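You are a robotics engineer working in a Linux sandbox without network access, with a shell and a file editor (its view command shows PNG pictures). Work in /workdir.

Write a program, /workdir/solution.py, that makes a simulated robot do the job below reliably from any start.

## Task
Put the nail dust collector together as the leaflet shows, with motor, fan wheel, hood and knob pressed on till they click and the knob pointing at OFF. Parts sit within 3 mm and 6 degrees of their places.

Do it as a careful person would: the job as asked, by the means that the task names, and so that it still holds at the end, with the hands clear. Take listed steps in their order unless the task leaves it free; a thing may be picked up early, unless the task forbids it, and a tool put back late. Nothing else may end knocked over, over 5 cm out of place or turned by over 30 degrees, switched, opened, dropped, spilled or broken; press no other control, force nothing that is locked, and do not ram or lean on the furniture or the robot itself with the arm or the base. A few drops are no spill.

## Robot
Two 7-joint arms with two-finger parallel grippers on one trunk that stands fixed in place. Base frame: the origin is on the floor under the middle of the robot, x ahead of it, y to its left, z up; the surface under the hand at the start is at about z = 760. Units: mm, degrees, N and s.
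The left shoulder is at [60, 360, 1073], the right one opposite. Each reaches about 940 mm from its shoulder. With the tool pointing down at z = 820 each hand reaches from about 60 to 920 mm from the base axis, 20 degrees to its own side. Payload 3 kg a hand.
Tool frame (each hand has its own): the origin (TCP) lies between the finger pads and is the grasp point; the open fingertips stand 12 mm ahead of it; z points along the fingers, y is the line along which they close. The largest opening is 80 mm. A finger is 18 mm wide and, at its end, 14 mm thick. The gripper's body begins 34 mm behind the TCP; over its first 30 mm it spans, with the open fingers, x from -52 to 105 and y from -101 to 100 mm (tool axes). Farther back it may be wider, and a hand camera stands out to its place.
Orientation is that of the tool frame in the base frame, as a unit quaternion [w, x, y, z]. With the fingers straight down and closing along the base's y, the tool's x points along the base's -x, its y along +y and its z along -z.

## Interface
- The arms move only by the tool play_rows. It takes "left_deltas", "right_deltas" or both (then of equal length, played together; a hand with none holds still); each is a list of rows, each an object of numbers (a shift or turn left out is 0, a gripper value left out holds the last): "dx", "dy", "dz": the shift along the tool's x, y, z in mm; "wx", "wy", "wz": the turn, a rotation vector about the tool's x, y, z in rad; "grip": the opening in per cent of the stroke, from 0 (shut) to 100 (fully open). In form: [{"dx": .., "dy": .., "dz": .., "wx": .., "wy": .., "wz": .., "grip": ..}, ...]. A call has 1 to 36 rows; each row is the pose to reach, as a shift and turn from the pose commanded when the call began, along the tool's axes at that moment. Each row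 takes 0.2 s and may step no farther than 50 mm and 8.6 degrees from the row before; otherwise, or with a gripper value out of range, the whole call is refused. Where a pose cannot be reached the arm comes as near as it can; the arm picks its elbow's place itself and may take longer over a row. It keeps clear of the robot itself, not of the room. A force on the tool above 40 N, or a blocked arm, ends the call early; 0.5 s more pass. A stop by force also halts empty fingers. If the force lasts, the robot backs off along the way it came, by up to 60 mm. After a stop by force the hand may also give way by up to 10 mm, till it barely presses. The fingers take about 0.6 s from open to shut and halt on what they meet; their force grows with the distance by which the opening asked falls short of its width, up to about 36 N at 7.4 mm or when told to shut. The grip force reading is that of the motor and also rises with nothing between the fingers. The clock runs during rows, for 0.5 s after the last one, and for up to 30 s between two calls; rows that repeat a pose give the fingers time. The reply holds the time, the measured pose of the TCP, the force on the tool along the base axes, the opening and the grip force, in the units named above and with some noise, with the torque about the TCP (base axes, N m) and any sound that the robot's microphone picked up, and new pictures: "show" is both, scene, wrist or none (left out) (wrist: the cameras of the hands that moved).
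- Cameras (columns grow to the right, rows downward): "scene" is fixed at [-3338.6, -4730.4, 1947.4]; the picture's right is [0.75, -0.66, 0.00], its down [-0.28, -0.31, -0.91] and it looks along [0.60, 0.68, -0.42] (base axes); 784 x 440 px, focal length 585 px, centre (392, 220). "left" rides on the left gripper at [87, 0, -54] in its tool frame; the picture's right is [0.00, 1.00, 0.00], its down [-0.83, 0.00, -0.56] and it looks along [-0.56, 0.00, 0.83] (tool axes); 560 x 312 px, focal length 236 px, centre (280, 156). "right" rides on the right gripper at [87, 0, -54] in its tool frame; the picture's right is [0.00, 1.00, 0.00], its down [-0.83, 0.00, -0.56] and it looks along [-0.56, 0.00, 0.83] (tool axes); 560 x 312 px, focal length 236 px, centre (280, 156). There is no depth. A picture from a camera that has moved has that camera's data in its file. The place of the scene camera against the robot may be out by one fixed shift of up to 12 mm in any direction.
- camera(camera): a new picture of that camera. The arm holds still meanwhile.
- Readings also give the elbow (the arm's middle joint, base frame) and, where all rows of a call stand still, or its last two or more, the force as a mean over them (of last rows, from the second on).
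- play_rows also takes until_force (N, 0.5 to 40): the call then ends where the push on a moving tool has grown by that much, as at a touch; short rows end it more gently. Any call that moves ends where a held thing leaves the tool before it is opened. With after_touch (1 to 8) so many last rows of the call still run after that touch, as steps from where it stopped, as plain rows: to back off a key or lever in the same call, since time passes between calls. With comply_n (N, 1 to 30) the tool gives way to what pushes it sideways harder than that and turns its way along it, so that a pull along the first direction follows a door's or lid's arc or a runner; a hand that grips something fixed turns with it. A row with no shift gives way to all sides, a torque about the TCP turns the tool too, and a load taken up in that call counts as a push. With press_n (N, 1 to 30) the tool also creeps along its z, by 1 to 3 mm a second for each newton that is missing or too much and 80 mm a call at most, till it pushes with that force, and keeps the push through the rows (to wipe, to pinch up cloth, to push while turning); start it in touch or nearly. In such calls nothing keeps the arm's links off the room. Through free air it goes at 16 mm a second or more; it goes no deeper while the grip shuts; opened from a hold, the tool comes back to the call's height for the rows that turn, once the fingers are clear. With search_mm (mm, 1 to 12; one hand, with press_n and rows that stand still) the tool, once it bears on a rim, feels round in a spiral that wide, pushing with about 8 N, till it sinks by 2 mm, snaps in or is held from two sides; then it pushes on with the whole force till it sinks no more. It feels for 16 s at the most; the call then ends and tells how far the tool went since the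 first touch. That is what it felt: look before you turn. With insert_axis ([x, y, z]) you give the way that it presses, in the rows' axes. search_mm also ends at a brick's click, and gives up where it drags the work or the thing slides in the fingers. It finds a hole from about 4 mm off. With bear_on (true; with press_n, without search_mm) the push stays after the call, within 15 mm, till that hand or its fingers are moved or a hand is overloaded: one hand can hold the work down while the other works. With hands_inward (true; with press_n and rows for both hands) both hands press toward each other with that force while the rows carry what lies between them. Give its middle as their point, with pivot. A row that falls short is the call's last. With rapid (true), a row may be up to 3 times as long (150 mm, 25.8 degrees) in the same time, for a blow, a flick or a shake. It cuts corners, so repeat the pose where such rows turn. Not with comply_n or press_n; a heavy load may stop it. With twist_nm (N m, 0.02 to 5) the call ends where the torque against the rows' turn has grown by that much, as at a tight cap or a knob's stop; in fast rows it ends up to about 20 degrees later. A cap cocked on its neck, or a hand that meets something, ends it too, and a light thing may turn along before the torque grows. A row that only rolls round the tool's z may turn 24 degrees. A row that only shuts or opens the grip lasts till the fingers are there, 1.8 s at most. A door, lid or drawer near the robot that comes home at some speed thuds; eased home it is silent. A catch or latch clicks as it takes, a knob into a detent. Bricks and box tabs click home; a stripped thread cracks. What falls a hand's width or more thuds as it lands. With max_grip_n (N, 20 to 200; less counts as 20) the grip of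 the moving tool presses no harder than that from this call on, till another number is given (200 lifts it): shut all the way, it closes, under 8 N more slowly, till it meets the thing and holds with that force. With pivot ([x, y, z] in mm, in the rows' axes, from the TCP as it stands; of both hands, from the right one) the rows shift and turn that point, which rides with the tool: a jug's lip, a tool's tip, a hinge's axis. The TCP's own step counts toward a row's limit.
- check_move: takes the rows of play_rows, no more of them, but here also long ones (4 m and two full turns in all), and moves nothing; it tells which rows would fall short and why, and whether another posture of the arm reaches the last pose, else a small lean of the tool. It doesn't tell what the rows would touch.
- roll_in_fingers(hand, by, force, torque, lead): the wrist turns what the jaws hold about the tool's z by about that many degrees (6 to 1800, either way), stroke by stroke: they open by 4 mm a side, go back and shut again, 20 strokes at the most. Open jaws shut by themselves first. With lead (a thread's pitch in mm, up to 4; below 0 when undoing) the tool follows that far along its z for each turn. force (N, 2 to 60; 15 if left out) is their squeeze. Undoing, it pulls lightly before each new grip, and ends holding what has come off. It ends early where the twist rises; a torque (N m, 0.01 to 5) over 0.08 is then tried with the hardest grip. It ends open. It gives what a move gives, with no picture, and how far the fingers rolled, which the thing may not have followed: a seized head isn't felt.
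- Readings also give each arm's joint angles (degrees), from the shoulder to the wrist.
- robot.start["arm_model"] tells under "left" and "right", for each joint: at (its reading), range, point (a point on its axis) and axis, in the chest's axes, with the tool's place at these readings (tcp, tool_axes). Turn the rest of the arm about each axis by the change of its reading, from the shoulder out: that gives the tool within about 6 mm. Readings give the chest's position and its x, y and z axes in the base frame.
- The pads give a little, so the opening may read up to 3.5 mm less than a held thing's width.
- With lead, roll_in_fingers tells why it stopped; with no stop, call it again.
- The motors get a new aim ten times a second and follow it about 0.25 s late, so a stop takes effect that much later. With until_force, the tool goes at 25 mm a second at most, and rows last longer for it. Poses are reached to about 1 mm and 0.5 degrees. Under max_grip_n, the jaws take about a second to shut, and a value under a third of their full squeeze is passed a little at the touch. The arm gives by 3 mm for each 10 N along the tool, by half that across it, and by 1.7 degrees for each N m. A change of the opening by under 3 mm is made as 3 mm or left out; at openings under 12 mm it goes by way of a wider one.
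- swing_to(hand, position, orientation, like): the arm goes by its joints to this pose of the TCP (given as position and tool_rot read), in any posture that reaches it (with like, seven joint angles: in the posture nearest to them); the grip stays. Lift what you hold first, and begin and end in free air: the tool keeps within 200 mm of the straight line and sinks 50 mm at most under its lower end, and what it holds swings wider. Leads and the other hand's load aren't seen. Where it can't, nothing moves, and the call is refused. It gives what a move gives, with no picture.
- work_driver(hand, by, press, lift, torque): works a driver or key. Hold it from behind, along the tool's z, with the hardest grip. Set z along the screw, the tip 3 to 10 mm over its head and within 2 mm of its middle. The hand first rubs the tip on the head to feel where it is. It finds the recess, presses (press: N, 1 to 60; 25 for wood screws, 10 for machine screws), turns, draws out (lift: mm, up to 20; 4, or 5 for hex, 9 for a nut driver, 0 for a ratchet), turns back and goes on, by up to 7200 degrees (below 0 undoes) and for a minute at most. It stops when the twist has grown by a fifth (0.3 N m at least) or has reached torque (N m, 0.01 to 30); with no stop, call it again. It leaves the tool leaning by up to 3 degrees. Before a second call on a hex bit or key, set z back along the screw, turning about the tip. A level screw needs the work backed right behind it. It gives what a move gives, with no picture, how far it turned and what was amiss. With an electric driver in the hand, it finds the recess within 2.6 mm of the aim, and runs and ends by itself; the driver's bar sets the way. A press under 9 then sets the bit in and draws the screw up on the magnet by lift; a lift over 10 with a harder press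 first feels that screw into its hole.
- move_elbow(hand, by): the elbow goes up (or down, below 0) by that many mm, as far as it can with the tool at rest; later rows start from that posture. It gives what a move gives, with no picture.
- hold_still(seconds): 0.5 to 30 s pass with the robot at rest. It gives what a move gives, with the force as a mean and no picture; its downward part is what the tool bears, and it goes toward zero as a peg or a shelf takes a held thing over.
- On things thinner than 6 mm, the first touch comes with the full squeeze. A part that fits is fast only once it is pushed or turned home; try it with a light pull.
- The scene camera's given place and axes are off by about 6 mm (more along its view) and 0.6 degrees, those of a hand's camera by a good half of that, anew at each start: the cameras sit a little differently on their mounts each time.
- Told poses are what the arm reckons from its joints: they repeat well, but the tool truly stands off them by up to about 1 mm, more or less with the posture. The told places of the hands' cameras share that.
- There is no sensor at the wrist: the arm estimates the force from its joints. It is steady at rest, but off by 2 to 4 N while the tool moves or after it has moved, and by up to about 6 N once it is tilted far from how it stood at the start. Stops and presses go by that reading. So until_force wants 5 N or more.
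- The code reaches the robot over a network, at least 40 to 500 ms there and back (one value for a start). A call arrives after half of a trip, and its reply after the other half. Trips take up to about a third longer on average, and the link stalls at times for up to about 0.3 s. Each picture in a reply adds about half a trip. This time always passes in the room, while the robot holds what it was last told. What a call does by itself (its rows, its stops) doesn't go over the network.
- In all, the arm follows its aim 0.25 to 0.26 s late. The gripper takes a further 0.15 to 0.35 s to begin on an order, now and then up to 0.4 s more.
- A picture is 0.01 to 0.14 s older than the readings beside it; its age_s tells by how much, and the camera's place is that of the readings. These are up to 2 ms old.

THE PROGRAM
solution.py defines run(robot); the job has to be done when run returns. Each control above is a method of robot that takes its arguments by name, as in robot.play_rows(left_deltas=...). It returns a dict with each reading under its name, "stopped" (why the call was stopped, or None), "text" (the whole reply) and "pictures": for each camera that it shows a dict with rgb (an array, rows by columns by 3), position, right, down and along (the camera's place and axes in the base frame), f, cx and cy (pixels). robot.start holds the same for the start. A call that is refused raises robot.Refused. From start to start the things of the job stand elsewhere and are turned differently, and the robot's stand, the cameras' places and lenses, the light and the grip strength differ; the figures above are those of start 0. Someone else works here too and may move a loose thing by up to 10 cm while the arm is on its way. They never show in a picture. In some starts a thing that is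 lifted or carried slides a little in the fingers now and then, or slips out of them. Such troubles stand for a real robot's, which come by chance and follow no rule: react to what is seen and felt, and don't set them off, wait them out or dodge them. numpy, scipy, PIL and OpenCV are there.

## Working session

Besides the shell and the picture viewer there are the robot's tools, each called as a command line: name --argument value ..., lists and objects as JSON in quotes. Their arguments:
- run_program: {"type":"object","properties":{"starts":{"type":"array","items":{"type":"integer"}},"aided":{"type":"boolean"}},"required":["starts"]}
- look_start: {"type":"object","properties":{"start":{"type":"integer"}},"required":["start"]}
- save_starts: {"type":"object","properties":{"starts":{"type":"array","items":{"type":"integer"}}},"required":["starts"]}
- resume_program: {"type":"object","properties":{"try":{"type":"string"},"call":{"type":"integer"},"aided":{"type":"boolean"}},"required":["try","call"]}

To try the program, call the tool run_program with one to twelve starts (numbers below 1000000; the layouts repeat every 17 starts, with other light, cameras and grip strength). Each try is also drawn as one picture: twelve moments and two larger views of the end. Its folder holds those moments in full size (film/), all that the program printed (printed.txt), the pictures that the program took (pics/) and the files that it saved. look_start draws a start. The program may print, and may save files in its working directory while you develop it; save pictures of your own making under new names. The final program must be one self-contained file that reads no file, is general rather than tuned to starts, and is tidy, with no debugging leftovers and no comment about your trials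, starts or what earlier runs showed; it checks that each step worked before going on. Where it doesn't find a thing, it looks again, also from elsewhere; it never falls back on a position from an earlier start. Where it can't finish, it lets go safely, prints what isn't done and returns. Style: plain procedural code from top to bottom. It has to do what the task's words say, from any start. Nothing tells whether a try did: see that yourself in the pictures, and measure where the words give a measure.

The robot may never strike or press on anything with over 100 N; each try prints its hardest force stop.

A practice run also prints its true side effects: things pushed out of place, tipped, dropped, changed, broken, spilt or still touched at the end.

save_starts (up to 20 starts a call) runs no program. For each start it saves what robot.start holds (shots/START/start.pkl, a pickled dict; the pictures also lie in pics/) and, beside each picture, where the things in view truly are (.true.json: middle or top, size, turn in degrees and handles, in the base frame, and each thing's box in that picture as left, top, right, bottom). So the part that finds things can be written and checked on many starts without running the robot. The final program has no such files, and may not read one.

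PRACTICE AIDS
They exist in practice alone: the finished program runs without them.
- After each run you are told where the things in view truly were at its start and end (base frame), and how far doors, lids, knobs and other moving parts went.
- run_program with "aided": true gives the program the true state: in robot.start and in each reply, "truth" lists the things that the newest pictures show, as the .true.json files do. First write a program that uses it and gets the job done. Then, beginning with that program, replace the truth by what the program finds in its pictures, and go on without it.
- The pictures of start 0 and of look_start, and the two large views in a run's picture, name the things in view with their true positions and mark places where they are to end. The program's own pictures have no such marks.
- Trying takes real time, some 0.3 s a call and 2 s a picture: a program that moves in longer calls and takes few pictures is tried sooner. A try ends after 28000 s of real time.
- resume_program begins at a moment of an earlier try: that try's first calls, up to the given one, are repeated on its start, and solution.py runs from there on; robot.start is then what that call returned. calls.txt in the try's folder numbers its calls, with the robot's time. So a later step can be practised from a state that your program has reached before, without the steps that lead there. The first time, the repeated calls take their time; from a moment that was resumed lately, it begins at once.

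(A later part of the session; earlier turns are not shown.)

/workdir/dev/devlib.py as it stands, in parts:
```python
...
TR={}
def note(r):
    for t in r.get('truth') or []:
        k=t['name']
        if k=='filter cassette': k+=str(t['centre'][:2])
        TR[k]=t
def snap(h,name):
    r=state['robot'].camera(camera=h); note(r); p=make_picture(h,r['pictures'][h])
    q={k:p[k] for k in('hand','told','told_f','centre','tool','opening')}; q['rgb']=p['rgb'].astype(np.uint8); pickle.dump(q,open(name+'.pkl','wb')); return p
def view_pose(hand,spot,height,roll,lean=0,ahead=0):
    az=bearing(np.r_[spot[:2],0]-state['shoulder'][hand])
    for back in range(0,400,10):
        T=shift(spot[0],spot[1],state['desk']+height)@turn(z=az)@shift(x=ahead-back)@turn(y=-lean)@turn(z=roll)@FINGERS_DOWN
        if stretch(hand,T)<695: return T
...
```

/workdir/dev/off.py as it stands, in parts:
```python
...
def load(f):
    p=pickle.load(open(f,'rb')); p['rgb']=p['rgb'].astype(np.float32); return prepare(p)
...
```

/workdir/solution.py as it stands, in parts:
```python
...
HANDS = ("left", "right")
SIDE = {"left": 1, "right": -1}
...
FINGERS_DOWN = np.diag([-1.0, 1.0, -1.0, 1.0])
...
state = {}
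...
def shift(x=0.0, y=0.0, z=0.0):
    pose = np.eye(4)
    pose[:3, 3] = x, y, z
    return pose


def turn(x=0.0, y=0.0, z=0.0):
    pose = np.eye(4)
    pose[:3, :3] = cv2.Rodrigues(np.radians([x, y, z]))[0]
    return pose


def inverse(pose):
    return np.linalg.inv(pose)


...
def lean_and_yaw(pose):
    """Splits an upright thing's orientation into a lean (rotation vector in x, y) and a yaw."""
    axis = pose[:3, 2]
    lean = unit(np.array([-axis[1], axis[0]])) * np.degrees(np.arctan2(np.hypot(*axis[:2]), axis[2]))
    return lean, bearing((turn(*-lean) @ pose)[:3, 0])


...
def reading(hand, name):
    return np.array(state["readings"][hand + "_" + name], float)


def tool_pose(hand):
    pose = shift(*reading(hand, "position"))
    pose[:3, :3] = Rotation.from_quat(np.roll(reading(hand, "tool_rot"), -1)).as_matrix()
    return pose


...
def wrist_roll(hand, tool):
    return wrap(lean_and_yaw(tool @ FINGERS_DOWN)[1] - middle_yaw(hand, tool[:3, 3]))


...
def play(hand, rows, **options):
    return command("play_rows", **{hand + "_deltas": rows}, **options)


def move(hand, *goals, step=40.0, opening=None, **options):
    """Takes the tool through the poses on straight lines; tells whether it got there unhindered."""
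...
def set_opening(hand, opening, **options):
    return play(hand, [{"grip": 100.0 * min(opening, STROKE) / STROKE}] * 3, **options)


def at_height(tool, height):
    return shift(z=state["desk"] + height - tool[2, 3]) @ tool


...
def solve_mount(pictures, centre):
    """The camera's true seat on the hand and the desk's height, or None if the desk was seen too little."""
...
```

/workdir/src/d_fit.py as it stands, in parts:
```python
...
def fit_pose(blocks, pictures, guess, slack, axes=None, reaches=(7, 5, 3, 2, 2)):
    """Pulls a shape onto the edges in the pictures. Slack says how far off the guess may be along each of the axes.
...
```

```bash
cd /workdir && for f in src/d_fit.py src/e_parts.py dev/off.py dev/devlib.py dev/e4.py dev/t9.py dev/t6.py dev/mont.py; do echo "#### $f"; cat $f; done
```

```text
#### src/d_fit.py
# ---------------------------------------------------------------- fitting shapes to pictures

def outline(block):
    """Points and outward normals round a block's footprint, a rectangle with rounded corners."""
    (half_x, half_y), radius = block["half"], block["radius"]
    hubs = np.array([(1, 1), (-1, 1), (-1, -1), (1, -1)]) * [half_x - radius, half_y - radius]
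    centres, angles = [], []
    for index in range(4):
        here, there = hubs[index], hubs[(index + 1) % 4]
        round_count, straight_count = int(3 + radius / 2), int(np.linalg.norm(there - here) / 4)
        centres += [here] * round_count + [here + (there - here) * (k + 0.5) / straight_count for k in range(straight_count)]
        angles += [index + (k + 0.5) / round_count for k in range(round_count)] + [index + 1] * straight_count
    angles = np.array(angles) * np.pi / 2
    normals = np.c_[np.cos(angles), np.sin(angles), 0 * angles]
    return np.c_[np.array(centres) + block["at"], 0 * angles] + radius * normals, normals


def block(colour, half, radius, low, high, at=(0, 0), bevel=0.0, kind="solid"):
    """An upright block of a part. Of a "hole" or a "top" only the upper rim counts; a "screen" only hides what is behind it."""
    made = {"colour": colour, "half": np.array(half, float), "radius": radius, "low": low, "high": high,
            "at": np.array(at, float), "kind": kind}
    points, normals = outline(made)
    levels = [(0, low), (0, high - bevel), (bevel, high)] if bevel else [(0, low), (0, high)]
    walls = [normals, unit(normals + UP)] if bevel else [normals]
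    made["rings"] = np.array([points - inset * normals + z * UP for inset, z in levels])
    made["faces"] = np.array([0 * normals - UP, *walls, 0 * normals + UP])
    return made


def disc(colour, radius, low, high, **more):
    return block(colour, (radius, radius), radius, low, high, **more)


def silhouette(shape, eye):
    """Points, tangents and outward directions of a block's edges as seen from a place in its part's frame."""
    rings, faces = shape["rings"], shape["faces"]
    tangents = np.cross(UP, faces[1])
    if shape["kind"] in ("hole", "top"):
        return rings[-1], tangents, faces[1] * (1 if shape["kind"] == "top" else -1)
    found = []
    for ring, below, above in zip(rings, faces, faces[1:]):
        rim = ((eye - ring) * below).sum(1) * ((eye - ring) * above).sum(1) < 0
        found.append((ring[rim], tangents[rim], (below + above)[rim]))
    facing = (unit(eye - rings[0]) * faces[1]).sum(1)
    rises = np.arange(1.5, rings[1, 0, 2] - rings[0, 0, 2] - 1, 3.0)[:, None] * UP
    for index in np.flatnonzero(facing * np.roll(facing, 1) < 0):
        index -= abs(facing[index - 1]) < abs(facing[index])
        found.append((rings[0, index] + rises, 0 * rises + UP, 0 * rises + faces[1, index]))
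    return [np.concatenate(column) for column in zip(*found)]


def expected_edges(picture, blocks, pose):
    """For each block, the edge points that show and their outward normals in the picture. Earlier blocks hide later ones."""
    eye = apply(inverse(pose), picture["camera"][:3, 3])
    free = picture["free"].copy()
    edges = []
    for shape in blocks:
        if shape["kind"] != "screen":
            points, tangents, outward = silhouette(shape, eye)
            pixels, ahead, outside = (project(picture, apply(pose, points + 0.2 * way)) for way in (0, tangents, outward))
            normals = unit((ahead - pixels)[:, ::-1] * [1, -1])
            normals *= np.sign(((outside - pixels) * normals).sum(1, keepdims=True))
            shown = sample(free, pixels, cv2.INTER_NEAREST) > 0
            if "window" in shape:
                through = points + (eye - points) * (shape["window"][2] - points[:, 2:]) / (eye[2] - points[:, 2:])
                shown &= (np.abs(through[:, :2]) < shape["window"][:2]).all(1)
            if shown.any():
                edges.append((shape["colour"], points[shown], pixels[shown], normals[shown]))
        if shape["kind"] != "hole":
            cover(picture, free, apply(pose, shape["rings"].reshape(-1, 3)), 1)
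    return edges


def edge_offsets(picture, colour, pixels, normals, reach):
    """How far along each normal the thing's colour really ends; NaN where no edge shows."""
    steps = np.arange(-reach - 2.5, reach + 2.6, 0.5)
    lines = (pixels[:, None, None] + steps[:, None, None] * normals[:, None, None]
             + np.array([-1.0, 0.0, 1.0])[:, None] * (normals[:, ::-1] * [1, -1])[:, None, None])
    rgb = sample(picture["smooth"], lines).mean(2)
    contrast = np.linalg.norm(rgb[:, 6:-2] - rgb[:, 2:-6], axis=2)
    before, middle, after = contrast[:, :-2], contrast[:, 1:-1], contrast[:, 2:]
    leaving = 0.2
    if colour != "any":
        member = sample(colour_map(picture, colour), lines).mean(2)
        leaving = np.clip(member[:, 1:-9] - member[:, 9:-1], 0, 1)
    score = ((middle >= before) & (middle >= after)) * np.sqrt(middle) * leaving
    index = np.arange(len(pixels)), np.argmax(score * np.exp(-(steps[5:-5] / reach) ** 2), 1)
    fine = (after - before)[index] / (4 * middle - 2 * before - 2 * after + 1e-6)[index]
    return np.where(score[index] > 0.6, steps[5:-5][index[1]] + 0.5 * fine, np.nan)


def nudged(pose, step, axes):
    """The pose shifted and turned by six small values, along and about the axes of another frame."""
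    return axes @ shift(*step[:3]) @ turn(*step[3:]) @ inverse(axes) @ pose


def fit_pose(blocks, pictures, guess, slack, axes=None, reaches=(7, 5, 3, 2, 2)):
    """Pulls a shape onto the edges in the pictures. Slack says how far off the guess may be along each of the axes.

    Gives the pose and, for each picture, the share of its edges that were found in place.
    """
    axes = guess if axes is None else axes
    step = np.zeros(6)
    for reach in reaches:
        pose = nudged(guess, step, axes)
        variants = [nudged(guess, step + 0.01 * way, axes) for way in np.eye(6)]
        slopes, offsets, owners = [np.zeros((0, 6))], [np.zeros(0)], []
        for index, picture in enumerate(pictures):
            for colour, points, pixels, normals in expected_edges(picture, blocks, pose):
                offsets.append(edge_offsets(picture, colour, pixels, normals, reach))
                slopes.append(np.array([((project(picture, apply(variant, points)) - pixels) * normals).sum(1)
                                        for variant in variants]).T / 0.01)
                owners += [index] * len(points)
        slopes, offsets = np.concatenate(slopes), np.nan_to_num(np.concatenate(offsets), nan=1e4)
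        change = np.zeros(6)
        for scale in np.geomspace(reach / 2, reach / 6, 5):
            weighted = slopes.T / (1 + ((offsets - slopes @ change) / scale) ** 2) ** 1.5
            change = np.linalg.solve(weighted @ slopes + np.diag(1 / np.square(slack)),
                                     weighted @ offsets - step / np.square(slack))
        step += change
    in_place = np.bincount(owners, np.abs(offsets - slopes @ change) < 0.9, len(pictures))
    return nudged(guess, step, axes), in_place / np.maximum(np.bincount(owners, minlength=len(pictures)), 15)


def ramp(values, start, end):
    return np.clip((values - start) / (end - start), 0, 1)


def colour_map(picture, colour):
    """How much each pixel looks like one of the colours that tell the things apart."""
    if colour not in picture["maps"]:
        red, green, blue = np.moveaxis(np.log(picture["smooth"] + 15), 2, 0)
        light = np.log(picture["smooth"].mean(2) + 15)
        grey = ramp(np.hypot(red - green, blue - green), 0.24, 0.13)
        recipes = {
            "darker": lambda: -light / 0.4,
            "lighter": lambda: light / 0.3,
            "bluer": lambda: (blue - red) / 0.4,
            "orange": lambda: ramp(red - blue, 0.3, 1.0) * ramp(green - blue, 0.1, 0.35),
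            "brass": lambda: ramp(green - blue, 0.04, 0.2) * ramp(red - blue, -0.1, 0.1),
            "red": lambda: cv2.dilate(ramp(red - green, 0.05, 0.2), np.ones((5, 5))),
            "pink": lambda: ramp(red - green, 0.04, 0.15) * ramp(red - green, 0.55, 0.4) * ramp(blue - green, -0.2, -0.08),
            "blue": lambda: ramp(blue - red, 0.25, 0.5) * ramp(blue - green, 0.06, 0.14),
            "board": lambda: ramp(blue - red, 0.1, 0.2) * ramp(light, 4.4, 4.7),
            "black": lambda: ramp(light, 4.9, 4.5) * ramp(np.abs(blue - green), 0.35, 0.2) * ramp(red - green, 0.3, 0.1),
            "paper": lambda: ramp(blue - green, 0.06, 0.0) * grey * ramp(light, 5.3, 5.0),
            "steel": lambda: grey * ramp(light, 4.4, 4.7),
            "white": lambda: grey * ramp(light, 4.8, 5.15),
            "plain": lambda: ramp(np.sqrt(np.abs(cv2.cornerMinEigenVal(light, 3))), 0.016, 0.006),
            "plain steel": lambda: colour_map(picture, "steel") * colour_map(picture, "plain"),
            "plain white": lambda: colour_map(picture, "white") * colour_map(picture, "plain"),
        }
        picture["maps"][colour] = recipes[colour]().astype(np.float32)
    return picture["maps"][colour]


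def footprint_distance(points, half, radius):
    """Signed distance in the plane from a rounded rectangle."""
    beyond = np.abs(points[..., :2]) - half + radius
    return np.linalg.norm(np.maximum(beyond, 0), axis=-1) + np.minimum(beyond.max(-1), 0) - radius


def patch(colour, share, z, half, radius=0.0, at=(0, 0), band=99.0):
    """A level area, or a band along its border, that has a colour: the share runs from a poor match to a full one."""
    return {"colour": colour, "share": share, "z": z, "half": half, "radius": radius, "at": at, "band": band}


def patch_mask(area, points):
    inside = -footprint_distance(points[..., :2] - area["at"], area["half"], area["radius"])
    return (inside >= 0) & (inside <= area["band"])


def colour_match(kind, picture, pose):
    """How well the picture's colours fit a thing at that pose, from 0 to 1."""
    match = 1.0
    for area in LOOKS[kind]:
        points = level_grid(area["at"], max(area["half"]), area["z"], 1.5)
        pixels = project(picture, apply(pose, points[patch_mask(area, points)]))
        seen = sample(picture["free"], pixels, cv2.INTER_NEAREST) > 0
        share = sample(colour_map(picture, area["colour"]), pixels)[seen].sum() / max(seen.sum(), 1)
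        match *= ramp(share, *area["share"]) if seen.mean() > 0.2 else 0.5
    return match


def likely_poses(kind, picture, centre, radius, count):
    """Level poses near a place at which the picture has a thing's pattern of colours, the best first."""
    size = max(max(np.abs(area["at"]) + area["half"]) for area in LOOKS[kind])
    cell = 2.0 if size < 40 else 4.0
    z = state["desk"] + RESTING_HEIGHT[kind]
    local = level_grid((0, 0), cell * int(1.3 * size / cell), 0.0, cell)
    layers = []
    for area in LOOKS[kind]:
        member, seen = from_above(picture, colour_map(picture, area["colour"]), level_grid(centre, radius, z + area["z"], cell))
        layers.append(np.where(seen, member, np.float32(np.mean(area["share"]))))
    yaws = np.arange(0, TURNS_TO_TRY[kind], 7.5)
    scores = np.ones((len(yaws),) + layers[0].shape, np.float32)
    for (index, yaw), (area, layer) in itertools.product(enumerate(yaws), list(zip(LOOKS[kind], layers))):
        kernel = patch_mask(area, apply(turn(z=-yaw), local)).astype(np.float32)
        share = cv2.filter2D(layer, -1, kernel / kernel.sum(), borderType=cv2.BORDER_CONSTANT)
        scores[index] *= np.tanh(np.maximum((share - area["share"][0]) / (area["share"][1] - area["share"][0]), 0))
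    grid, poses = level_grid(centre, radius, z, cell), []
    while len(poses) < count and scores.max() > 0.03:
        index, row, column = np.unravel_index(scores.argmax(), scores.shape)
        poses.append(shift(*grid[row, column]) @ turn(z=yaws[index]))
        near = np.linalg.norm(grid - grid[row, column], axis=-1) < 25
        scores[(np.abs(wrap(yaws - yaws[index])) < 40)[:, None, None] & near] = 0
    return poses


def turned_to_mark(picture, knob):
    """The knob's pose, turned so that its -y runs along the white mark."""
    yaws = np.arange(-184.0, 185.0, 2.0)
    lines = np.array([apply(knob @ turn(z=yaw), [(x, -y, 16) for x in (-1, 0, 1) for y in range(3, 11)]) for yaw in yaws])
    return knob @ turn(z=peak_position(yaws, sample(colour_map(picture, "lighter"), project(picture, lines)).mean(1)))


def search(kind, pictures, centre, radius):
    """Poses at which the pictures show a thing of that kind, with a score from 0 to 1, the best first."""
    found = []
    for picture in pictures:
        for guess in likely_poses(kind, picture, centre, radius, 4):
            if kind == "knob":
                guess = turned_to_mark(picture, fit_pose(SHAPES[kind][1:], [picture], guess, RESTING_SLACK[kind])[0])
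            pose, edges = fit_pose(SHAPES[kind], [picture], guess, RESTING_SLACK[kind])
            found.append((edges[0] * colour_match(kind, picture, pose), pose))
    return sorted(found, key=lambda each: -each[0])


#### src/e_parts.py
# ---------------------------------------------------------------- the parts

# A part's origin is the middle of its underside. The housing's lies under the motor's seat, with x toward
# the controls and y from OFF toward MAX.
WELL = np.array([59.0, 49.0, 70.0])
SEAT_RING = [dict(disc("darker", 18.5, 8, 14, kind="hole"), window=WELL), dict(disc("darker", 22.9, 8, 14), window=WELL)]
SHAPES = {
    "housing": [block("any", (4, 2.5), 0.5, 66, 76, at=(96, -16), kind="screen"),
                block("any", (64, 54), 2, 66, 70, kind="screen"),
                disc("darker", 2.4, 66, 66.2, at=(96, -37), kind="top"),
                disc("darker", 2.6, 66, 66.2, at=(96, 44), kind="top"),
                block("lighter", (100, 70), 14, 0, 66, at=(22, 0), bevel=2)],
    "motor": [disc("any", 3, 22.5, 34, bevel=0.6), disc("any", 17.5, 22, 22.3, kind="top"),
              disc("any", 18, 15, 22, kind="screen"), disc("brass", 18, 7, 15), disc("any", 18, 0, 7, kind="screen")],
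    "wheel": [disc("any", 11, 3, 21, bevel=0.7), disc("orange", 43, 0, 2.8)],
    "guard": [block("any", (7, 45.5), 1.5, 3, 15, bevel=1), block("darker", (60.4, 50.4), 3, 0, 3)],
    "filter": [block("lighter", (22.8, 46.8), 0.5, 0, 22, kind="hole"), block("bluer", (25.9, 49.9), 2, 0, 22)],
    "hood": [block("any", (54, 14), 11, 19, 35.4, at=(0, -40), bevel=3.8), block("pink", (68, 58), 3.5, 0, 19)],
    "knob": [block("lighter", (1.8, 5.8), 0.2, 16, 16.4, at=(0, -6.2), kind="top"), disc("darker", 13.9, 0, 16, bevel=1)],
}
LOOKS = {
    "housing": [patch("plain white", (0.3, 0.7), 66, (24, 64), at=(93, 0)),
                patch("plain white", (0.1, 0.6), 66, (97, 67), 12, at=(22, 0), band=10),
                patch("plain white", (0.9, 0.45), 66, (112, 82), 22, at=(22, 0), band=8),
                patch("red", (0.0, 0.3), 66, (5, 5), at=(96, -37))],
    "motor": [patch("steel", (0.5, 0.9), 22, (15, 15), 15), patch("plain", (0.1, 0.6), 22, (15, 15), 15),
              patch("plain steel", (0.7, 0.2), 22, (27, 27), 27, band=6), patch("brass", (0.0, 0.12), 11, (20, 20), 20, band=4)],
    "wheel": [patch("orange", (0.5, 0.95), 5, (41, 41), 41), patch("orange", (0.6, 0.1), 5, (56, 56), 56, band=8)],
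    "guard": [patch("black", (0.4, 0.85), 3, (59, 49)), patch("black", (0.4, 0.9), 3, (59, 49), band=6),
              patch("black", (0.8, 0.3), 3, (73, 63), band=9)],
    "filter": [patch("paper", (0.4, 0.85), 21, (20, 44)), patch("blue", (0.15, 0.6), 22, (27, 51), band=4)],
    "hood": [patch("pink", (0.3, 0.8), 19, (66, 38), at=(0, 18)), patch("pink", (0.7, 0.15), 35, (48, 10), at=(0, -40)),
             patch("pink", (0.8, 0.35), 15, (83, 73), band=10)],
    "knob": [patch("black", (0.35, 0.7), 16, (13, 13), 13), patch("black", (0.6, 0.2), 9, (27, 27), 27, band=6),
             patch("steel", (0.0, 0.08), 16, (11, 11), 11)],
}
TURNS_TO_TRY = {"housing": 360, "motor": 1, "wheel": 1, "guard": 180, "filter": 180, "hood": 360, "knob": 1}
RESTING_HEIGHT = {"housing": 0, "motor": 6, "wheel": 6, "guard": 10, "filter": 6, "hood": 6, "knob": 6}
RESTING_SLACK = {kind: (10, 10, 2, 2, 2, 10) for kind in SHAPES} | {"housing": (10, 10, 0.5, 0.02, 0.02, 10)}


#### dev/off.py
import glob,pickle,json,sys,time,os
for _f in sorted(glob.glob('/workdir/src/*.py')): exec(compile(open(_f).read(),_f,'exec'))
np.set_printoptions(suppress=True,precision=2,linewidth=200)
def reset(desk=760.):
    state.clear(); state.update(desk=desk,mount={},balance={},held={},poses={},shoulder={h:np.array([60,360.*SIDE[h],1073]) for h in HANDS})
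def load(f):
    p=pickle.load(open(f,'rb')); p['rgb']=p['rgb'].astype(np.float32); return prepare(p)
reset()
#### dev/devlib.py
import pickle,json
TR={}
def note(r):
    for t in r.get('truth') or []:
        k=t['name']
        if k=='filter cassette': k+=str(t['centre'][:2])
        TR[k]=t
def snap(h,name):
    r=state['robot'].camera(camera=h); note(r); p=make_picture(h,r['pictures'][h])
    q={k:p[k] for k in('hand','told','told_f','centre','tool','opening')}; q['rgb']=p['rgb'].astype(np.uint8); pickle.dump(q,open(name+'.pkl','wb')); return p
def view_pose(hand,spot,height,roll,lean=0,ahead=0):
    az=bearing(np.r_[spot[:2],0]-state['shoulder'][hand])
    for back in range(0,400,10):
        T=shift(spot[0],spot[1],state['desk']+height)@turn(z=az)@shift(x=ahead-back)@turn(y=-lean)@turn(z=roll)@FINGERS_DOWN
        if stretch(hand,T)<695: return T
def park(h):
    T=shift(*(state['shoulder'][h]+[320,SIDE[h]*60,20]))@FINGERS_DOWN
    move(h,shift(z=60)@tool_pose(h)@shift(),at_height(view_pose(h,tool_pose(h)[:3,3],330,0),330),T)
#### dev/e4.py
import pickle,json
TR={}
def note(r):
    for t in r.get('truth') or []:
        k=t['name']
        if k=='filter cassette': k+=str(t['centre'][:2])
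        TR[k]=t
def snap(h,name):
    r=state['robot'].camera(camera=h); note(r); p=make_picture(h,r['pictures'][h])
    q={k:p[k] for k in('hand','told','told_f','centre','tool','opening')}; q['rgb']=p['rgb'].astype(np.uint8); pickle.dump(q,open(name+'.pkl','wb')); return p
def view_pose(hand,spot,height,roll,lean=0,ahead=0):
    az=bearing(np.r_[spot[:2],0]-state['shoulder'][hand])
    for back in range(0,400,10):
        T=shift(spot[0],spot[1],state['desk']+height)@turn(z=az)@shift(x=ahead-back)@turn(y=-lean)@turn(z=roll)@FINGERS_DOWN
        if stretch(hand,T)<695: return T
def park(h):
    T=shift(*(state['shoulder'][h]+[320,SIDE[h]*60,20]))@FINGERS_DOWN
    move(h,shift(z=60)@tool_pose(h)@shift(),at_height(view_pose(h,tool_pose(h)[:3,3],330,0),330),T)
def run(robot):
    state.update(robot=robot,readings=dict(robot.start),desk=760.,mount={},shoulder={h:np.array([60,360.*SIDE[h],1073]) for h in HANDS}); note(robot.start)
    for h in HANDS: move(h,shift(*(state['shoulder'][h]+[320,SIDE[h]*60,40]))@FINGERS_DOWN)
    move('left',shift(520,330,1150)@turn(z=10)@turn(y=15)@FINGERS_DOWN); snap('left','s0')
    move('right',shift(540,-230,1150)@turn(z=5)@turn(y=15)@FINGERS_DOWN); snap('right','s1')
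    park('right')
    H=np.array(TR['dust collector housing']['centre']); W=np.array(TR['fan wheel']['centre']); hood=np.array(TR['grille hood']['centre'])
    for h,c in(('left',(H+W)/2),('right',hood)):
        ps=[]
        for i,(hh,roll,lean,ahead) in enumerate([(250,0,0,-60),(190,0,22,-150),(200,0,-15,-40),(190,70,0,-40),(190,-70,0,-40),(170,-150,0,0)]):
            ok=move(h,view_pose(h,c,hh,roll*SIDE[h],lean,ahead)); ps.append(snap(h,f'c{h[0]}{i}')); print(ok,reading(h,'joint angles'))
        for k,t in list(TR.items()):
            if any(w in k for w in (('motor','knob','wheel','guard','housing') if h=='left' else ('hood','filter'))):
                if 'guard' in k:
                    c2=np.array(t['centre'])+unit(H-t['centre'])*70
                    move(h,view_pose(h,c2,130,bearing(t['centre']-H)-90-bearing(c2-state['shoulder'][h]))); snap(h,'guard0')
                    move(h,view_pose(h,c2,130,min(100,bearing(t['centre']-H)-bearing(c2-state['shoulder'][h])))); snap(h,'guard1')
                else:
                    move(h,view_pose(h,t['centre'],160 if 'hous' in k else 110,0)); snap(h,k.split()[1][:7]+(str(int(t['centre'][0])) if 'filter' in k else ''))
        move(h,view_pose(h,c,200,0)); park(h)
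    json.dump(TR,open('truth.json','w'))
#### dev/t9.py
exec(open('/workdir/dev/off.py').read())
NM={'housing':('dust collector h',38),'motor':('fan motor',17),'wheel':('fan wheel',10.5),'guard':('fan guard',7.5),'filter':('filter',11),'hood':('grille',17.5),'knob':('speed',8.2)}
def err(kind,pose,T):
    c=apply(pose,[21.5 if kind=='housing' else 0,0,NM[kind][1]]); ts=[t for k,t in T.items() if k.startswith(NM[kind][0])]
    t=min(ts,key=lambda t:np.linalg.norm(c-t['centre'])); per=dict(motor=1e-3,wheel=1e-3,guard=180,filter=180).get(kind,360)
    return c-t['centre'],(lean_and_yaw(pose)[1]-t['yaw']+per/2)%per-per/2,t
if __name__=='__main__':
  kinds=sys.argv[2:] or list(NM); R={k:[] for k in kinds}; tm={k:0 for k in kinds}; n=0
  for d in sorted(glob.glob('runs/00[68]*')):
    reset(); M=pickle.load(open(d+'/mounts.pk','rb')); T=json.load(open(d+'/truth.json'))
    if sys.argv[1]!='s?': state['mount']={h:M[h][0] for h in HANDS}; state['desk']=M['left'][1]
    for f in sorted(glob.glob(d+f'/{sys.argv[1]}.pkl')):
        p=load(f); n+=1
        for k in kinds:
            t0=time.time(); F=search(k,[p],p['tool'][:3,3],450 if p['tool'][2,3]>930 else 260); tm[k]+=time.time()-t0
            good=[s for s,P in F if np.linalg.norm(err(k,P,T)[0][:2])<12 and abs(err(k,P,T)[1])<12]; bad=[(s,P) for s,P in F if s not in good]
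            vis=any(sample(p['free'],project(p,apply(shift(*t['centre'])@turn(z=t['yaw']),np.array([(1,1,1),(1,-1,1),(-1,1,1),(-1,-1,1),(0,0,1)])*t['size']/2)),0).all() and np.linalg.norm(p['camera'][:3,3]-t['centre'])<1.6*(p['camera'][2,3]-t['centre'][2]) for kk,t in T.items() if kk.startswith(NM[k][0]))
            R[k].append((f[14:-4],max(good+[0]) if vis else None,bad[0][0] if bad else 0,np.r_[err(k,bad[0][1],T)[0][:2],err(k,bad[0][1],T)[1]].round().tolist() if bad else 0))
  for k,r in R.items():
    g=sorted((round(float(x[1]),2),x[0]) for x in r if x[1] is not None); b=sorted([(round(float(x[2]),2),x[0],x[3]) for x in r],reverse=True)
    print(k,round(tm[k]/n,2),len(g),'true',np.percentile([x[0] for x in g],[10,50,90]),g[:4],'\n    false',b[:4])
#### dev/t6.py
exec(open('/workdir/dev/off.py').read())
for d in sys.argv[1:]:
    TR=json.load(open(d+'/truth.json')); H=np.array(TR['dust collector housing']['centre']); W=np.array(TR['fan wheel']['centre']); out={}
    for h,c in(('left',(H+W)/2),('right',TR['grille hood']['centre'])):
        reset(); ps=[load(f) for f in sorted(glob.glob(d+f'/c{h[0]}?.pkl'))]
        off=np.array([(inverse(p['tool'])@p['told'])[:3,3] for p in ps])
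        t=time.time(); r=solve_mount(ps,c)
        if r is None: print(d,h,'FAILED'); continue
        ms=speckle_matches([mounted(p,r[0]) for p in ps],c,r[1],4); out[h]=r
        print(d[-7:],h[0],r[0],round(r[1]-(H[2]-38),2),len(ms),sum(len(m[2]) for m in ms),round(time.time()-t,1),'off',off.mean(0),off.std(0))
    pickle.dump(out,open(d+'/mounts.pk','wb'))
#### dev/mont.py
import sys,pickle,numpy as np,cv2,os
out,cols,sc=sys.argv[1],int(sys.argv[2]),float(sys.argv[3])
ims=[]
for f in sys.argv[4:]:
    im=pickle.load(open(f,'rb'))['rgb'][::-1,::-1,::-1] if f.endswith('pkl') else cv2.imread(f)[::-1,::-1]
    im=cv2.resize(np.ascontiguousarray(im),None,fx=sc,fy=sc,interpolation=cv2.INTER_CUBIC)
    cv2.putText(im,os.path.basename(f)[:-4],(4,im.shape[0]-6),0,.6,(0,0,255),2); ims.append(im)
while len(ims)%cols: ims.append(ims[0]*0)
cv2.imwrite(out,np.vstack([np.hstack(ims[i:i+cols]) for i in range(0,len(ims),cols)]))
```

```bash
cd /workdir && python3 dev/mont.py out/a.png 3 1 runs/008_start18/{s0,s1,motor,knob,wheel,collect,guard0,guard1,hood}.pkl; cat runs/008_start18/truth.json | python3 -c "
import json,sys
for k,t in json.load(sys.stdin).items(): print(t)"; ls runs/007_start6 runs/005_start6; cat dev/e5.py
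```

```text
{'name': 'dust collector housing', 'centre': [603.0, 246.0, 788.0], 'size': [199.0, 140.0, 76.0], 'yaw': -64.0, 'tilt': 0, 'foot_top_z': [750.0, 826.0]}
{'name': 'fan guard', 'centre': [554.0, 616.0, 769.0], 'size': [121.0, 101.0, 15.0], 'yaw': -71.0, 'tilt': 10, 'foot_top_z': [750.0, 787.0]}
{'name': 'filter cassette', 'centre': [696.0, -115.0, 767.0], 'size': [52.0, 100.0, 22.0], 'yaw': 27.0, 'tilt': 0, 'foot_top_z': [756.0, 778.0]}
{'name': 'filter cassette', 'centre': [771.0, -109.0, 767.0], 'size': [52.0, 100.0, 22.0], 'yaw': 16.0, 'tilt': 0, 'foot_top_z': [756.0, 778.0]}
{'name': 'fan motor', 'centre': [567.0, 394.0, 773.0], 'size': [36.0, 36.0, 34.0], 'yaw': -127.0, 'tilt': 0, 'foot_top_z': [756.0, 790.0]}
{'name': 'fan wheel', 'centre': [646.0, 444.0, 767.0], 'size': [86.0, 86.0, 21.0], 'yaw': -76.0, 'tilt': 0, 'foot_top_z': [756.0, 777.0]}
{'name': 'grille hood', 'centre': [742.0, 37.0, 774.0], 'size': [136.0, 116.0, 35.0], 'yaw': 17.0, 'tilt': 0, 'foot_top_z': [756.0, 791.0]}
{'name': 'speed knob', 'centre': [577.0, 519.0, 765.0], 'size': [28.0, 28.0, 16.0], 'yaw': -167.0, 'tilt': 0, 'foot_top_z': [756.0, 773.0]}
{'name': 'blue parts board', 'centre': [705.0, -36.0, 753.0], 'size': [290.0, 190.0, 6.0], 'yaw': -74.0, 'tilt': 0, 'foot_top_z': [750.0, 756.0]}
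{'name': 'teal parts board', 'centre': [589.0, 510.0, 757.0], 'size': [270.0, 190.0, 13.0], 'yaw': -76.0, 'tilt': 0, 'foot_top_z': [750.0, 763.0]}
{'name': 'practice nail', 'centre': [807.0, 440.0, 761.0], 'size': [40.0, 40.0, 22.0], 'yaw': -78.0, 'tilt': 0, 'foot_top_z': [750.0, 772.0]}
{'name': 'gel brush', 'centre': [882.0, 206.0, 755.0], 'size': [140.0, 9.0, 9.0], 'yaw': -76.0, 'tilt': 4, 'foot_top_z': [750.0, 760.0]}
{'name': 'pink gel pot', 'centre': [921.0, 308.0, 759.0], 'size': [52.0, 52.0, 18.0], 'yaw': -76.0, 'tilt': 0, 'foot_top_z': [750.0, 768.0]}
{'name': 'red polish pot', 'centre': [940.0, 231.0, 759.0], 'size': [52.0, 52.0, 18.0], 'yaw': -76.0, 'tilt': 0, 'foot_top_z': [750.0, 768.0]}
{'name': 'pink gel pot lid', 'centre': [979.0, 319.0, 754.0], 'size': [54.0, 54.0, 8.0], 'yaw': -76.0, 'tilt': 0, 'foot_top_z': [750.0, 758.0]}
{'name': 'top coat pot', 'centre': [959.0, 153.0, 759.0], 'size': [52.0, 52.0, 18.0], 'yaw': -76.0, 'tilt': 0, 'foot_top_z': [750.0, 768.0]}
{'name': 'nail file', 'centre': [667.0, 823.0, 752.0], 'size': [178.0, 20.0, 4.0], 'yaw': -73.0, 'tilt': 0, 'foot_top_z': [750.0, 754.0]}
{'name': 'buffer block', 'centre': [744.0, 821.0, 763.0], 'size': [90.0, 25.0, 25.0], 'yaw': -71.0, 'tilt': 0, 'foot_top_z': [750.0, 775.0]}
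{'name': 'dust collector leaflet', 'centre': [486.0, 913.0, 883.0], 'size': [420.0, 193.0, 265.0], 'yaw': -77.0, 'tilt': 0, 'foot_top_z': [750.0, 1016.0]}
{'name': 'nail polish bottle', 'centre': [841.0, 845.0, 788.0], 'size': [28.0, 24.0, 76.0], 'yaw': -57.0, 'tilt': 0, 'foot_top_z': [750.0, 826.0]}
{'name': 'cotton pad', 'centre': [927.0, -74.0, 754.0], 'corners': [[966.0, -87.0, 753.0], [945.0, -42.0, 753.0], [887.0, -60.0, 753.0], [909.0, -105.0, 753.0]], 'top_z': 755.0, 'own_corners': [[887.0, -60.0, 753.0], [909.0, -105.0, 753.0], [966.0, -87.0, 753.0], [945.0, -42.0, 753.0]], 'lies_open': 1.0}
{'name': 'acetone pump', 'centre': [1045.0, -32.0, 845.0], 'moves': 'slides', 'axis': [0.0, 0.0, -1.0], 'now': -0.0, 'shut_open': [0.0, 8.0]}
{'name': 'top coat pot lid', 'centre': [1017.0, 163.0, 754.0], 'size': [54.0, 54.0, 8.0], 'yaw': -76.0, 'tilt': 0, 'foot_top_z': [750.0, 758.0]}
{'name': 'red polish pot lid', 'centre': [998.0, 241.0, 754.0], 'size': [54.0, 54.0, 8.0], 'yaw': -76.0, 'tilt': 0, 'foot_top_z': [750.0, 758.0]}
{'name': 'instrument tray', 'centre': [967.0, -216.0, 765.0], 'size': [150.0, 120.0, 30.0], 'yaw': -76.0, 'tilt': 0, 'foot_top_z': [750.0, 780.0]}
{'name': 'acetone dispenser', 'centre': [1045.0, -32.0, 790.0], 'size': [72.0, 72.0, 80.0], 'yaw': -76.0, 'tilt': 0, 'foot_top_z': [750.0, 830.0]}
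runs/005_start6:
calls.txt
film
film.png
g0.pkl
g1.pkl
g2.pkl
g3.pkl
g4.pkl
pics
printed.txt
s0.pkl
s45.pkl
solution.py

runs/007_start6:
calls.txt
cmd.json
film
film.png
m00.pkl
m01.pkl
m02.pkl
m03.pkl
m04.pkl
m05.pkl
m06.pkl
m07.pkl
m08.pkl
m09.pkl
m10.pkl
m11.pkl
m12.pkl
m13.pkl
m14.pkl
m15.pkl
m16.pkl
m17.pkl
m18.pkl
m19.pkl
m20.pkl
m21.pkl
m22.pkl
m23.pkl
m24.pkl
m25.pkl
m26.pkl
m27.pkl
pics
printed.txt
solution.py
def run(robot):
    state.update(robot=robot,readings=dict(robot.start),desk=763.,mount={},shoulder={h:np.array([60,360.*SIDE[h],1073]) for h in HANDS}); note(robot.start)
    h='right'
    move(h,shift(600,-560,880)@FINGERS_DOWN); cmd=[]
    for i,d in enumerate([[0,0,0],[0,0,0],[.3,0,0],[.3,0,0],[.3,0,0],[-.3,0,0],[-.3,0,0],[0,.5,0],[0,.5,0],[0,-.5,0],[0,0,1],[0,0,3],[0,0,5],[0,0,10],[0,0,10],[0,0,20],[0,0,0],[0,0,-40],[0,0,40],[.4,.4,2],[-.4,-.4,2],[0,0,2],[0,0,2],[0,0,-30],[0,20,0],[0,-20,0],[20,0,0],[-20,0,0]]):
        play(h,[dict(zip(ROW_KEYS,d))]*2); snap(h,f'm{i:02d}'); cmd.append(d)
    json.dump(cmd,open('cmd.json','w'))
```

View /workdir/out/a.png

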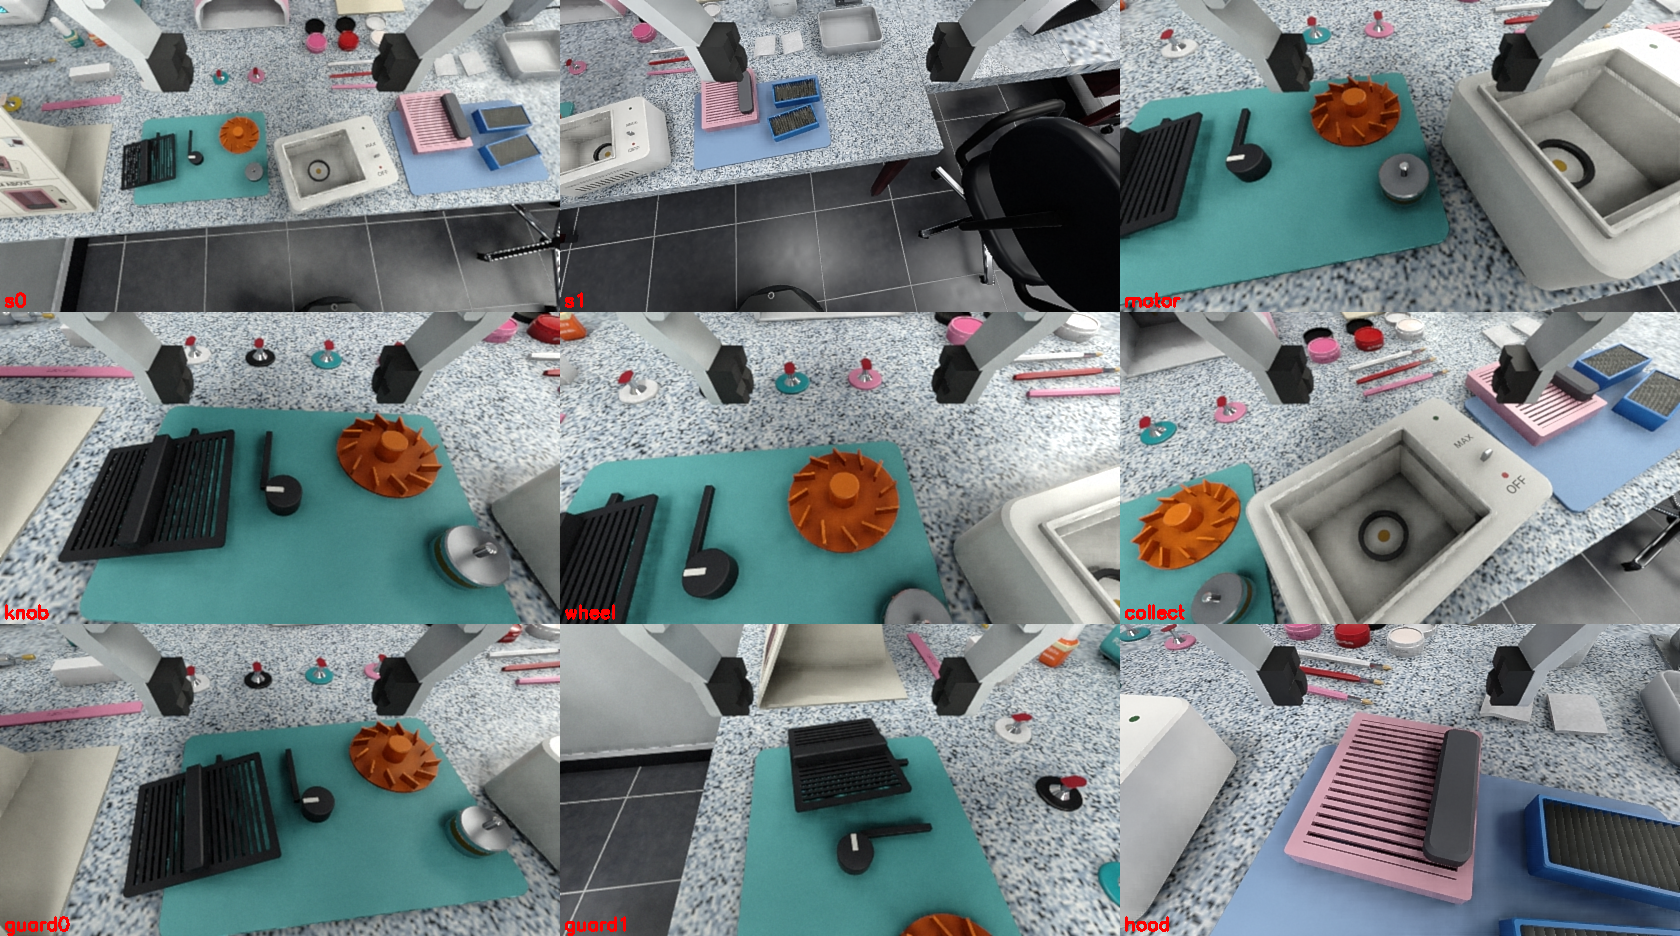

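```bash
cd /workdir && ls shots/6 shots/6/pics; python3 - <<'E'
import json,glob,numpy as np
for s in range(17):
    T={}
    for f in glob.glob(f'shots/{s}/pics/*.true.json')+glob.glob(f'shots/{s}/*.true.json'):
        d=json.load(open(f))
        for t in (d if isinstance(d,list) else d.get('things',[])):
            T[t['name']+(str(t['centre'][0]) if 'filter' in t['name'] else '')]=t
    print(s,' | '.join(f"{k.split()[1][:4]} {t['centre'][0]:.0f},{t['centre'][1]:.0f},{t['yaw']:.0f}" for k,t in sorted(T.items()) if any(w in k for w in('housing','fan','filter','hood','knob'))))
E
```

```text
shots/6:
pics
start.pkl

shots/6/pics:
000_left.json
000_left.png
000_left.true.json
000_right.json
000_right.png
000_right.true.json
000_scene.json
000_scene.png
000_scene.true.json
0 coll 699,-30,13 | guar 741,343,-174 | moto 638,168,-94 | whee 732,157,131 | cass 644,-396,0 | cass 756,-399,65 | hood 729,-236,0 | knob 642,243,-4
1 coll 603,246,-64 | guar 554,616,-71 | moto 567,394,-127 | whee 646,444,-76 | cass 696,-115,27 | cass 771,-109,16 | hood 742,37,17 | knob 577,519,-167
2 coll 622,-164,161 | guar 727,197,-11 | moto 609,-14,12 | whee 720,32,-23 | cass 477,-398,-148 | cass 627,-491,1 | hood 640,-339,-24 | knob 617,171,7
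3 coll 665,269,-169 | guar 580,587,85 | moto 597,374,29 | whee 684,427,-75 | cass 714,-141,-16 | cass 822,-109,13 | hood 811,103,-63 | knob 570,457,15
4 coll 690,256,-76 | guar 619,563,-76 | moto 569,416,-152 | whee 679,446,27 | cass 692,-117,-68 | cass 849,-98,119 | hood 704,22,38 | knob 540,507,-145
5 coll 756,-81,-102 | guar 799,287,70 | moto 747,95,-104 | whee 844,108,127 | cass 605,-428,-99 | cass 702,-454,-16 | hood 695,-287,113 | knob 763,168,-14
6 coll 668,15,-93 | guar 714,369,92 | moto 626,191,13 | whee 708,201,-95 | cass 534,-345,-96 | cass 634,-351,-9 | hood 689,-215,-86 | knob 626,249,90
7 coll 664,124,170 | guar 776,423,89 | moto 624,251,169 | whee 722,296,-91 | cass 587,-213,-155 | cass 733,-213,-141 | hood 658,-61,150 | knob 645,366,-84
8 coll 668,162,-86 | guar 720,499,100 | moto 573,345,-90 | whee 673,362,-90 | cass 654,-217,5 | cass 759,-197,56 | hood 683,-60,-1 | knob 571,420,0
9 coll 657,25,-96 | guar 649,396,-85 | moto 571,188,-90 | whee 657,215,-22 | cass 564,-338,-81 | cass 693,-344,5 | hood 604,-190,-61 | knob 569,263,0
10 coll 431,449,-42 | guar 306,801,122 | whee 371,654,-47 | cass 684,184,40 | cass 750,239,40 | hood 594,302,-160
11 coll 618,27,-92 | guar 634,362,-107 | moto 619,190,-81 | whee 715,223,-81 | cass 573,-342,-6 | cass 659,-351,-6 | hood 685,-203,30 | knob 628,239,-80
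12 coll 749,-113,-6 | guar 879,222,-11 | moto 742,44,69 | whee 832,32,-106 | cass 610,-480,27 | cass 738,-505,-162 | hood 703,-319,-52 | knob 750,116,-16
13 coll 782,-14,-94 | guar 831,336,127 | moto 739,144,12 | whee 835,172,-91 | cass 672,-357,64 | cass 825,-370,-42 | hood 731,-205,80 | knob 734,231,-1
14 coll 665,336,-72 | guar 576,683,-157 | moto 590,498,-70 | whee 678,548,-70 | cass 679,-33,-140 | cass 796,-25,17 | hood 729,115,-73 | knob 561,549,-29
15 coll 655,227,-88 | guar 663,573,14 | moto 557,381,3 | whee 640,452,-75 | cass 593,-142,-9 | cass 716,-143,7 | hood 675,7,-83 | knob 558,448,-12
16 coll 771,52,14 | guar 858,368,-102 | moto 739,233,-102 | whee 841,229,-102 | cass 674,-308,109 | cass 826,-323,179 | hood 770,-170,-90 | knob 770,345,162
```

```bash
cd /workdir && cat > dev/e6.py <<'E'
NM={'housing':('dust collector h',38),'motor':('fan motor',17),'wheel':('fan wheel',10.5),'guard':('fan guard',7.5),'filter':('filter',11),'hood':('grille',17.5),'knob':('speed',8.2)}
np.set_printoptions(suppress=True,precision=1,linewidth=200)
def true_pose(kind,i=0):
    t=[t for k,t in TR.items() if k.startswith(NM[kind][0])][i]
    return shift(*t['centre'])@turn(z=t['yaw'])@shift(-21.5 if kind=='housing' else 0,0,-NM[kind][1])
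def show(P): return np.r_[P[:3,3],lean_and_yaw(P)[0],lean_and_yaw(P)[1]]
def txt(r): print('   >>',' | '.join(l for l in r['text'].split('\n') if not any(w in l for w in('joint','elbow','chest','tool_rot','torque','truth')) and not l.startswith(OTHER[0]))[:600],[k for k in r if not k.startswith(('left','right','chest'))])
OTHER=['right']
def calib(h,c):
    ps=[]
    for i,(hh,roll,lean,ahead) in enumerate([(250,0,0,-60),(190,0,22,-150),(200,0,-15,-40),(190,70,0,-40),(190,-70,0,-40),(170,-150,0,0)]):
        move(h,view_pose(h,c,hh,roll*SIDE[h],lean,ahead)); ps.append(snap(h,f'c{h[0]}{i}'))
    state['mount'][h],state['desk']=solve_mount(ps,c); print(state['mount'][h],state['desk'])
def locate(h,kind,guess,name):
    ps=[]
    for i,roll in enumerate((20,-110)):
        move(h,view_pose(h,guess[:3,3],150 if kind=='housing' else 100,roll*SIDE[h])); ps.append(snap(h,f'{name}{i}'))
    P,e=fit_pose(SHAPES[kind]+(SEAT_RING if kind=='housing' else []),ps,guess,(10,10,5,.02,.02,10) if kind!='guard' else (10,10,5,5,5,10)); print(kind,show(P),show(guess),e); return P
def best(h,P,G,grips):
    return min(grips,key=lambda g:max(abs(wrist_roll(h,P@g)),abs(wrist_roll(h,G@g))))
def pick(h,T,opening):
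    move(h,at_height(T,100),opening=opening); move(h,shift(z=15)@T); move(h,T,step=5); txt(set_opening(h,0)); T=tool_pose(h)
    move(h,at_height(T,140)); return T
def save(): pickle.dump({k:v for k,v in state.items() if k not in('robot','readings')}|{'TR':TR},open('state.pk','wb'))
def run(robot):
    state.update(robot=robot,readings=dict(robot.start),desk=760.,mount={},balance={},shoulder={h:np.array([60,360.*SIDE[h],1073]) for h in HANDS}); note(robot.start)
    for h in HANDS: move(h,shift(*(state['shoulder'][h]+[320,SIDE[h]*60,40]))@FINGERS_DOWN)
    h='left'; calib(h,(true_pose('housing')+true_pose('wheel'))[:3,3]/2)
    H=state['H']=locate(h,'housing',true_pose('housing'),'housing'); save()
    for kind,z,gz,op in(('motor',8,35.5,30),('wheel',31,22,40)):
        P=locate(h,kind,true_pose(kind),kind); P=shift(*P[:3,3])@turn(z=lean_and_yaw(H)[1]); G=H@shift(z=z)
        g=best(h,P,G,[shift(z=gz)@turn(z=a)@FINGERS_DOWN for a in(90,-90)])
        if kind=='motor': P=P@turn(z=90 if wrist_roll(h,P@g)<0 else -90)
        T=pick(h,P@g,op); held=inverse(T)@P
        move(h,at_height(G@inverse(held),140)); move(h,at_height(G@inverse(held),115)); p=snap(h,kind+'_held')
        Q,e=fit_pose(SHAPES[kind],[p],p['tool']@held,(3,1,.5,.02,1,.02),axes=p['tool']); print('held',show(held@FINGERS_DOWN),show(inverse(p['tool'])@Q@FINGERS_DOWN),e)
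        move(h,shift(z=16)@G@inverse(held),step=20); snap(h,kind+'_low')
        for k in range(1):
            r=play(h,[{'dz':2.*i} for i in range(1,12)],until_force=6); txt(r); print(show(inverse(H)@tool_pose(h)@held))
        r=play(h,[{'dz':0}]*8,press_n=28,search_mm=3); txt(r); print(show(inverse(H)@tool_pose(h)@held))
        snap(h,kind+'_in')
        txt(set_opening(h,float(reading(h,'width'))+10)); move(h,at_height(tool_pose(h),150)); set_opening(h,80); p=snap(h,kind+'_done')
        print('true',show(inverse(true_pose('housing'))@true_pose(kind)))
    save()
E
cat src/*.py dev/devlib.py dev/e6.py > solution.py
```

```text
(no output)
```

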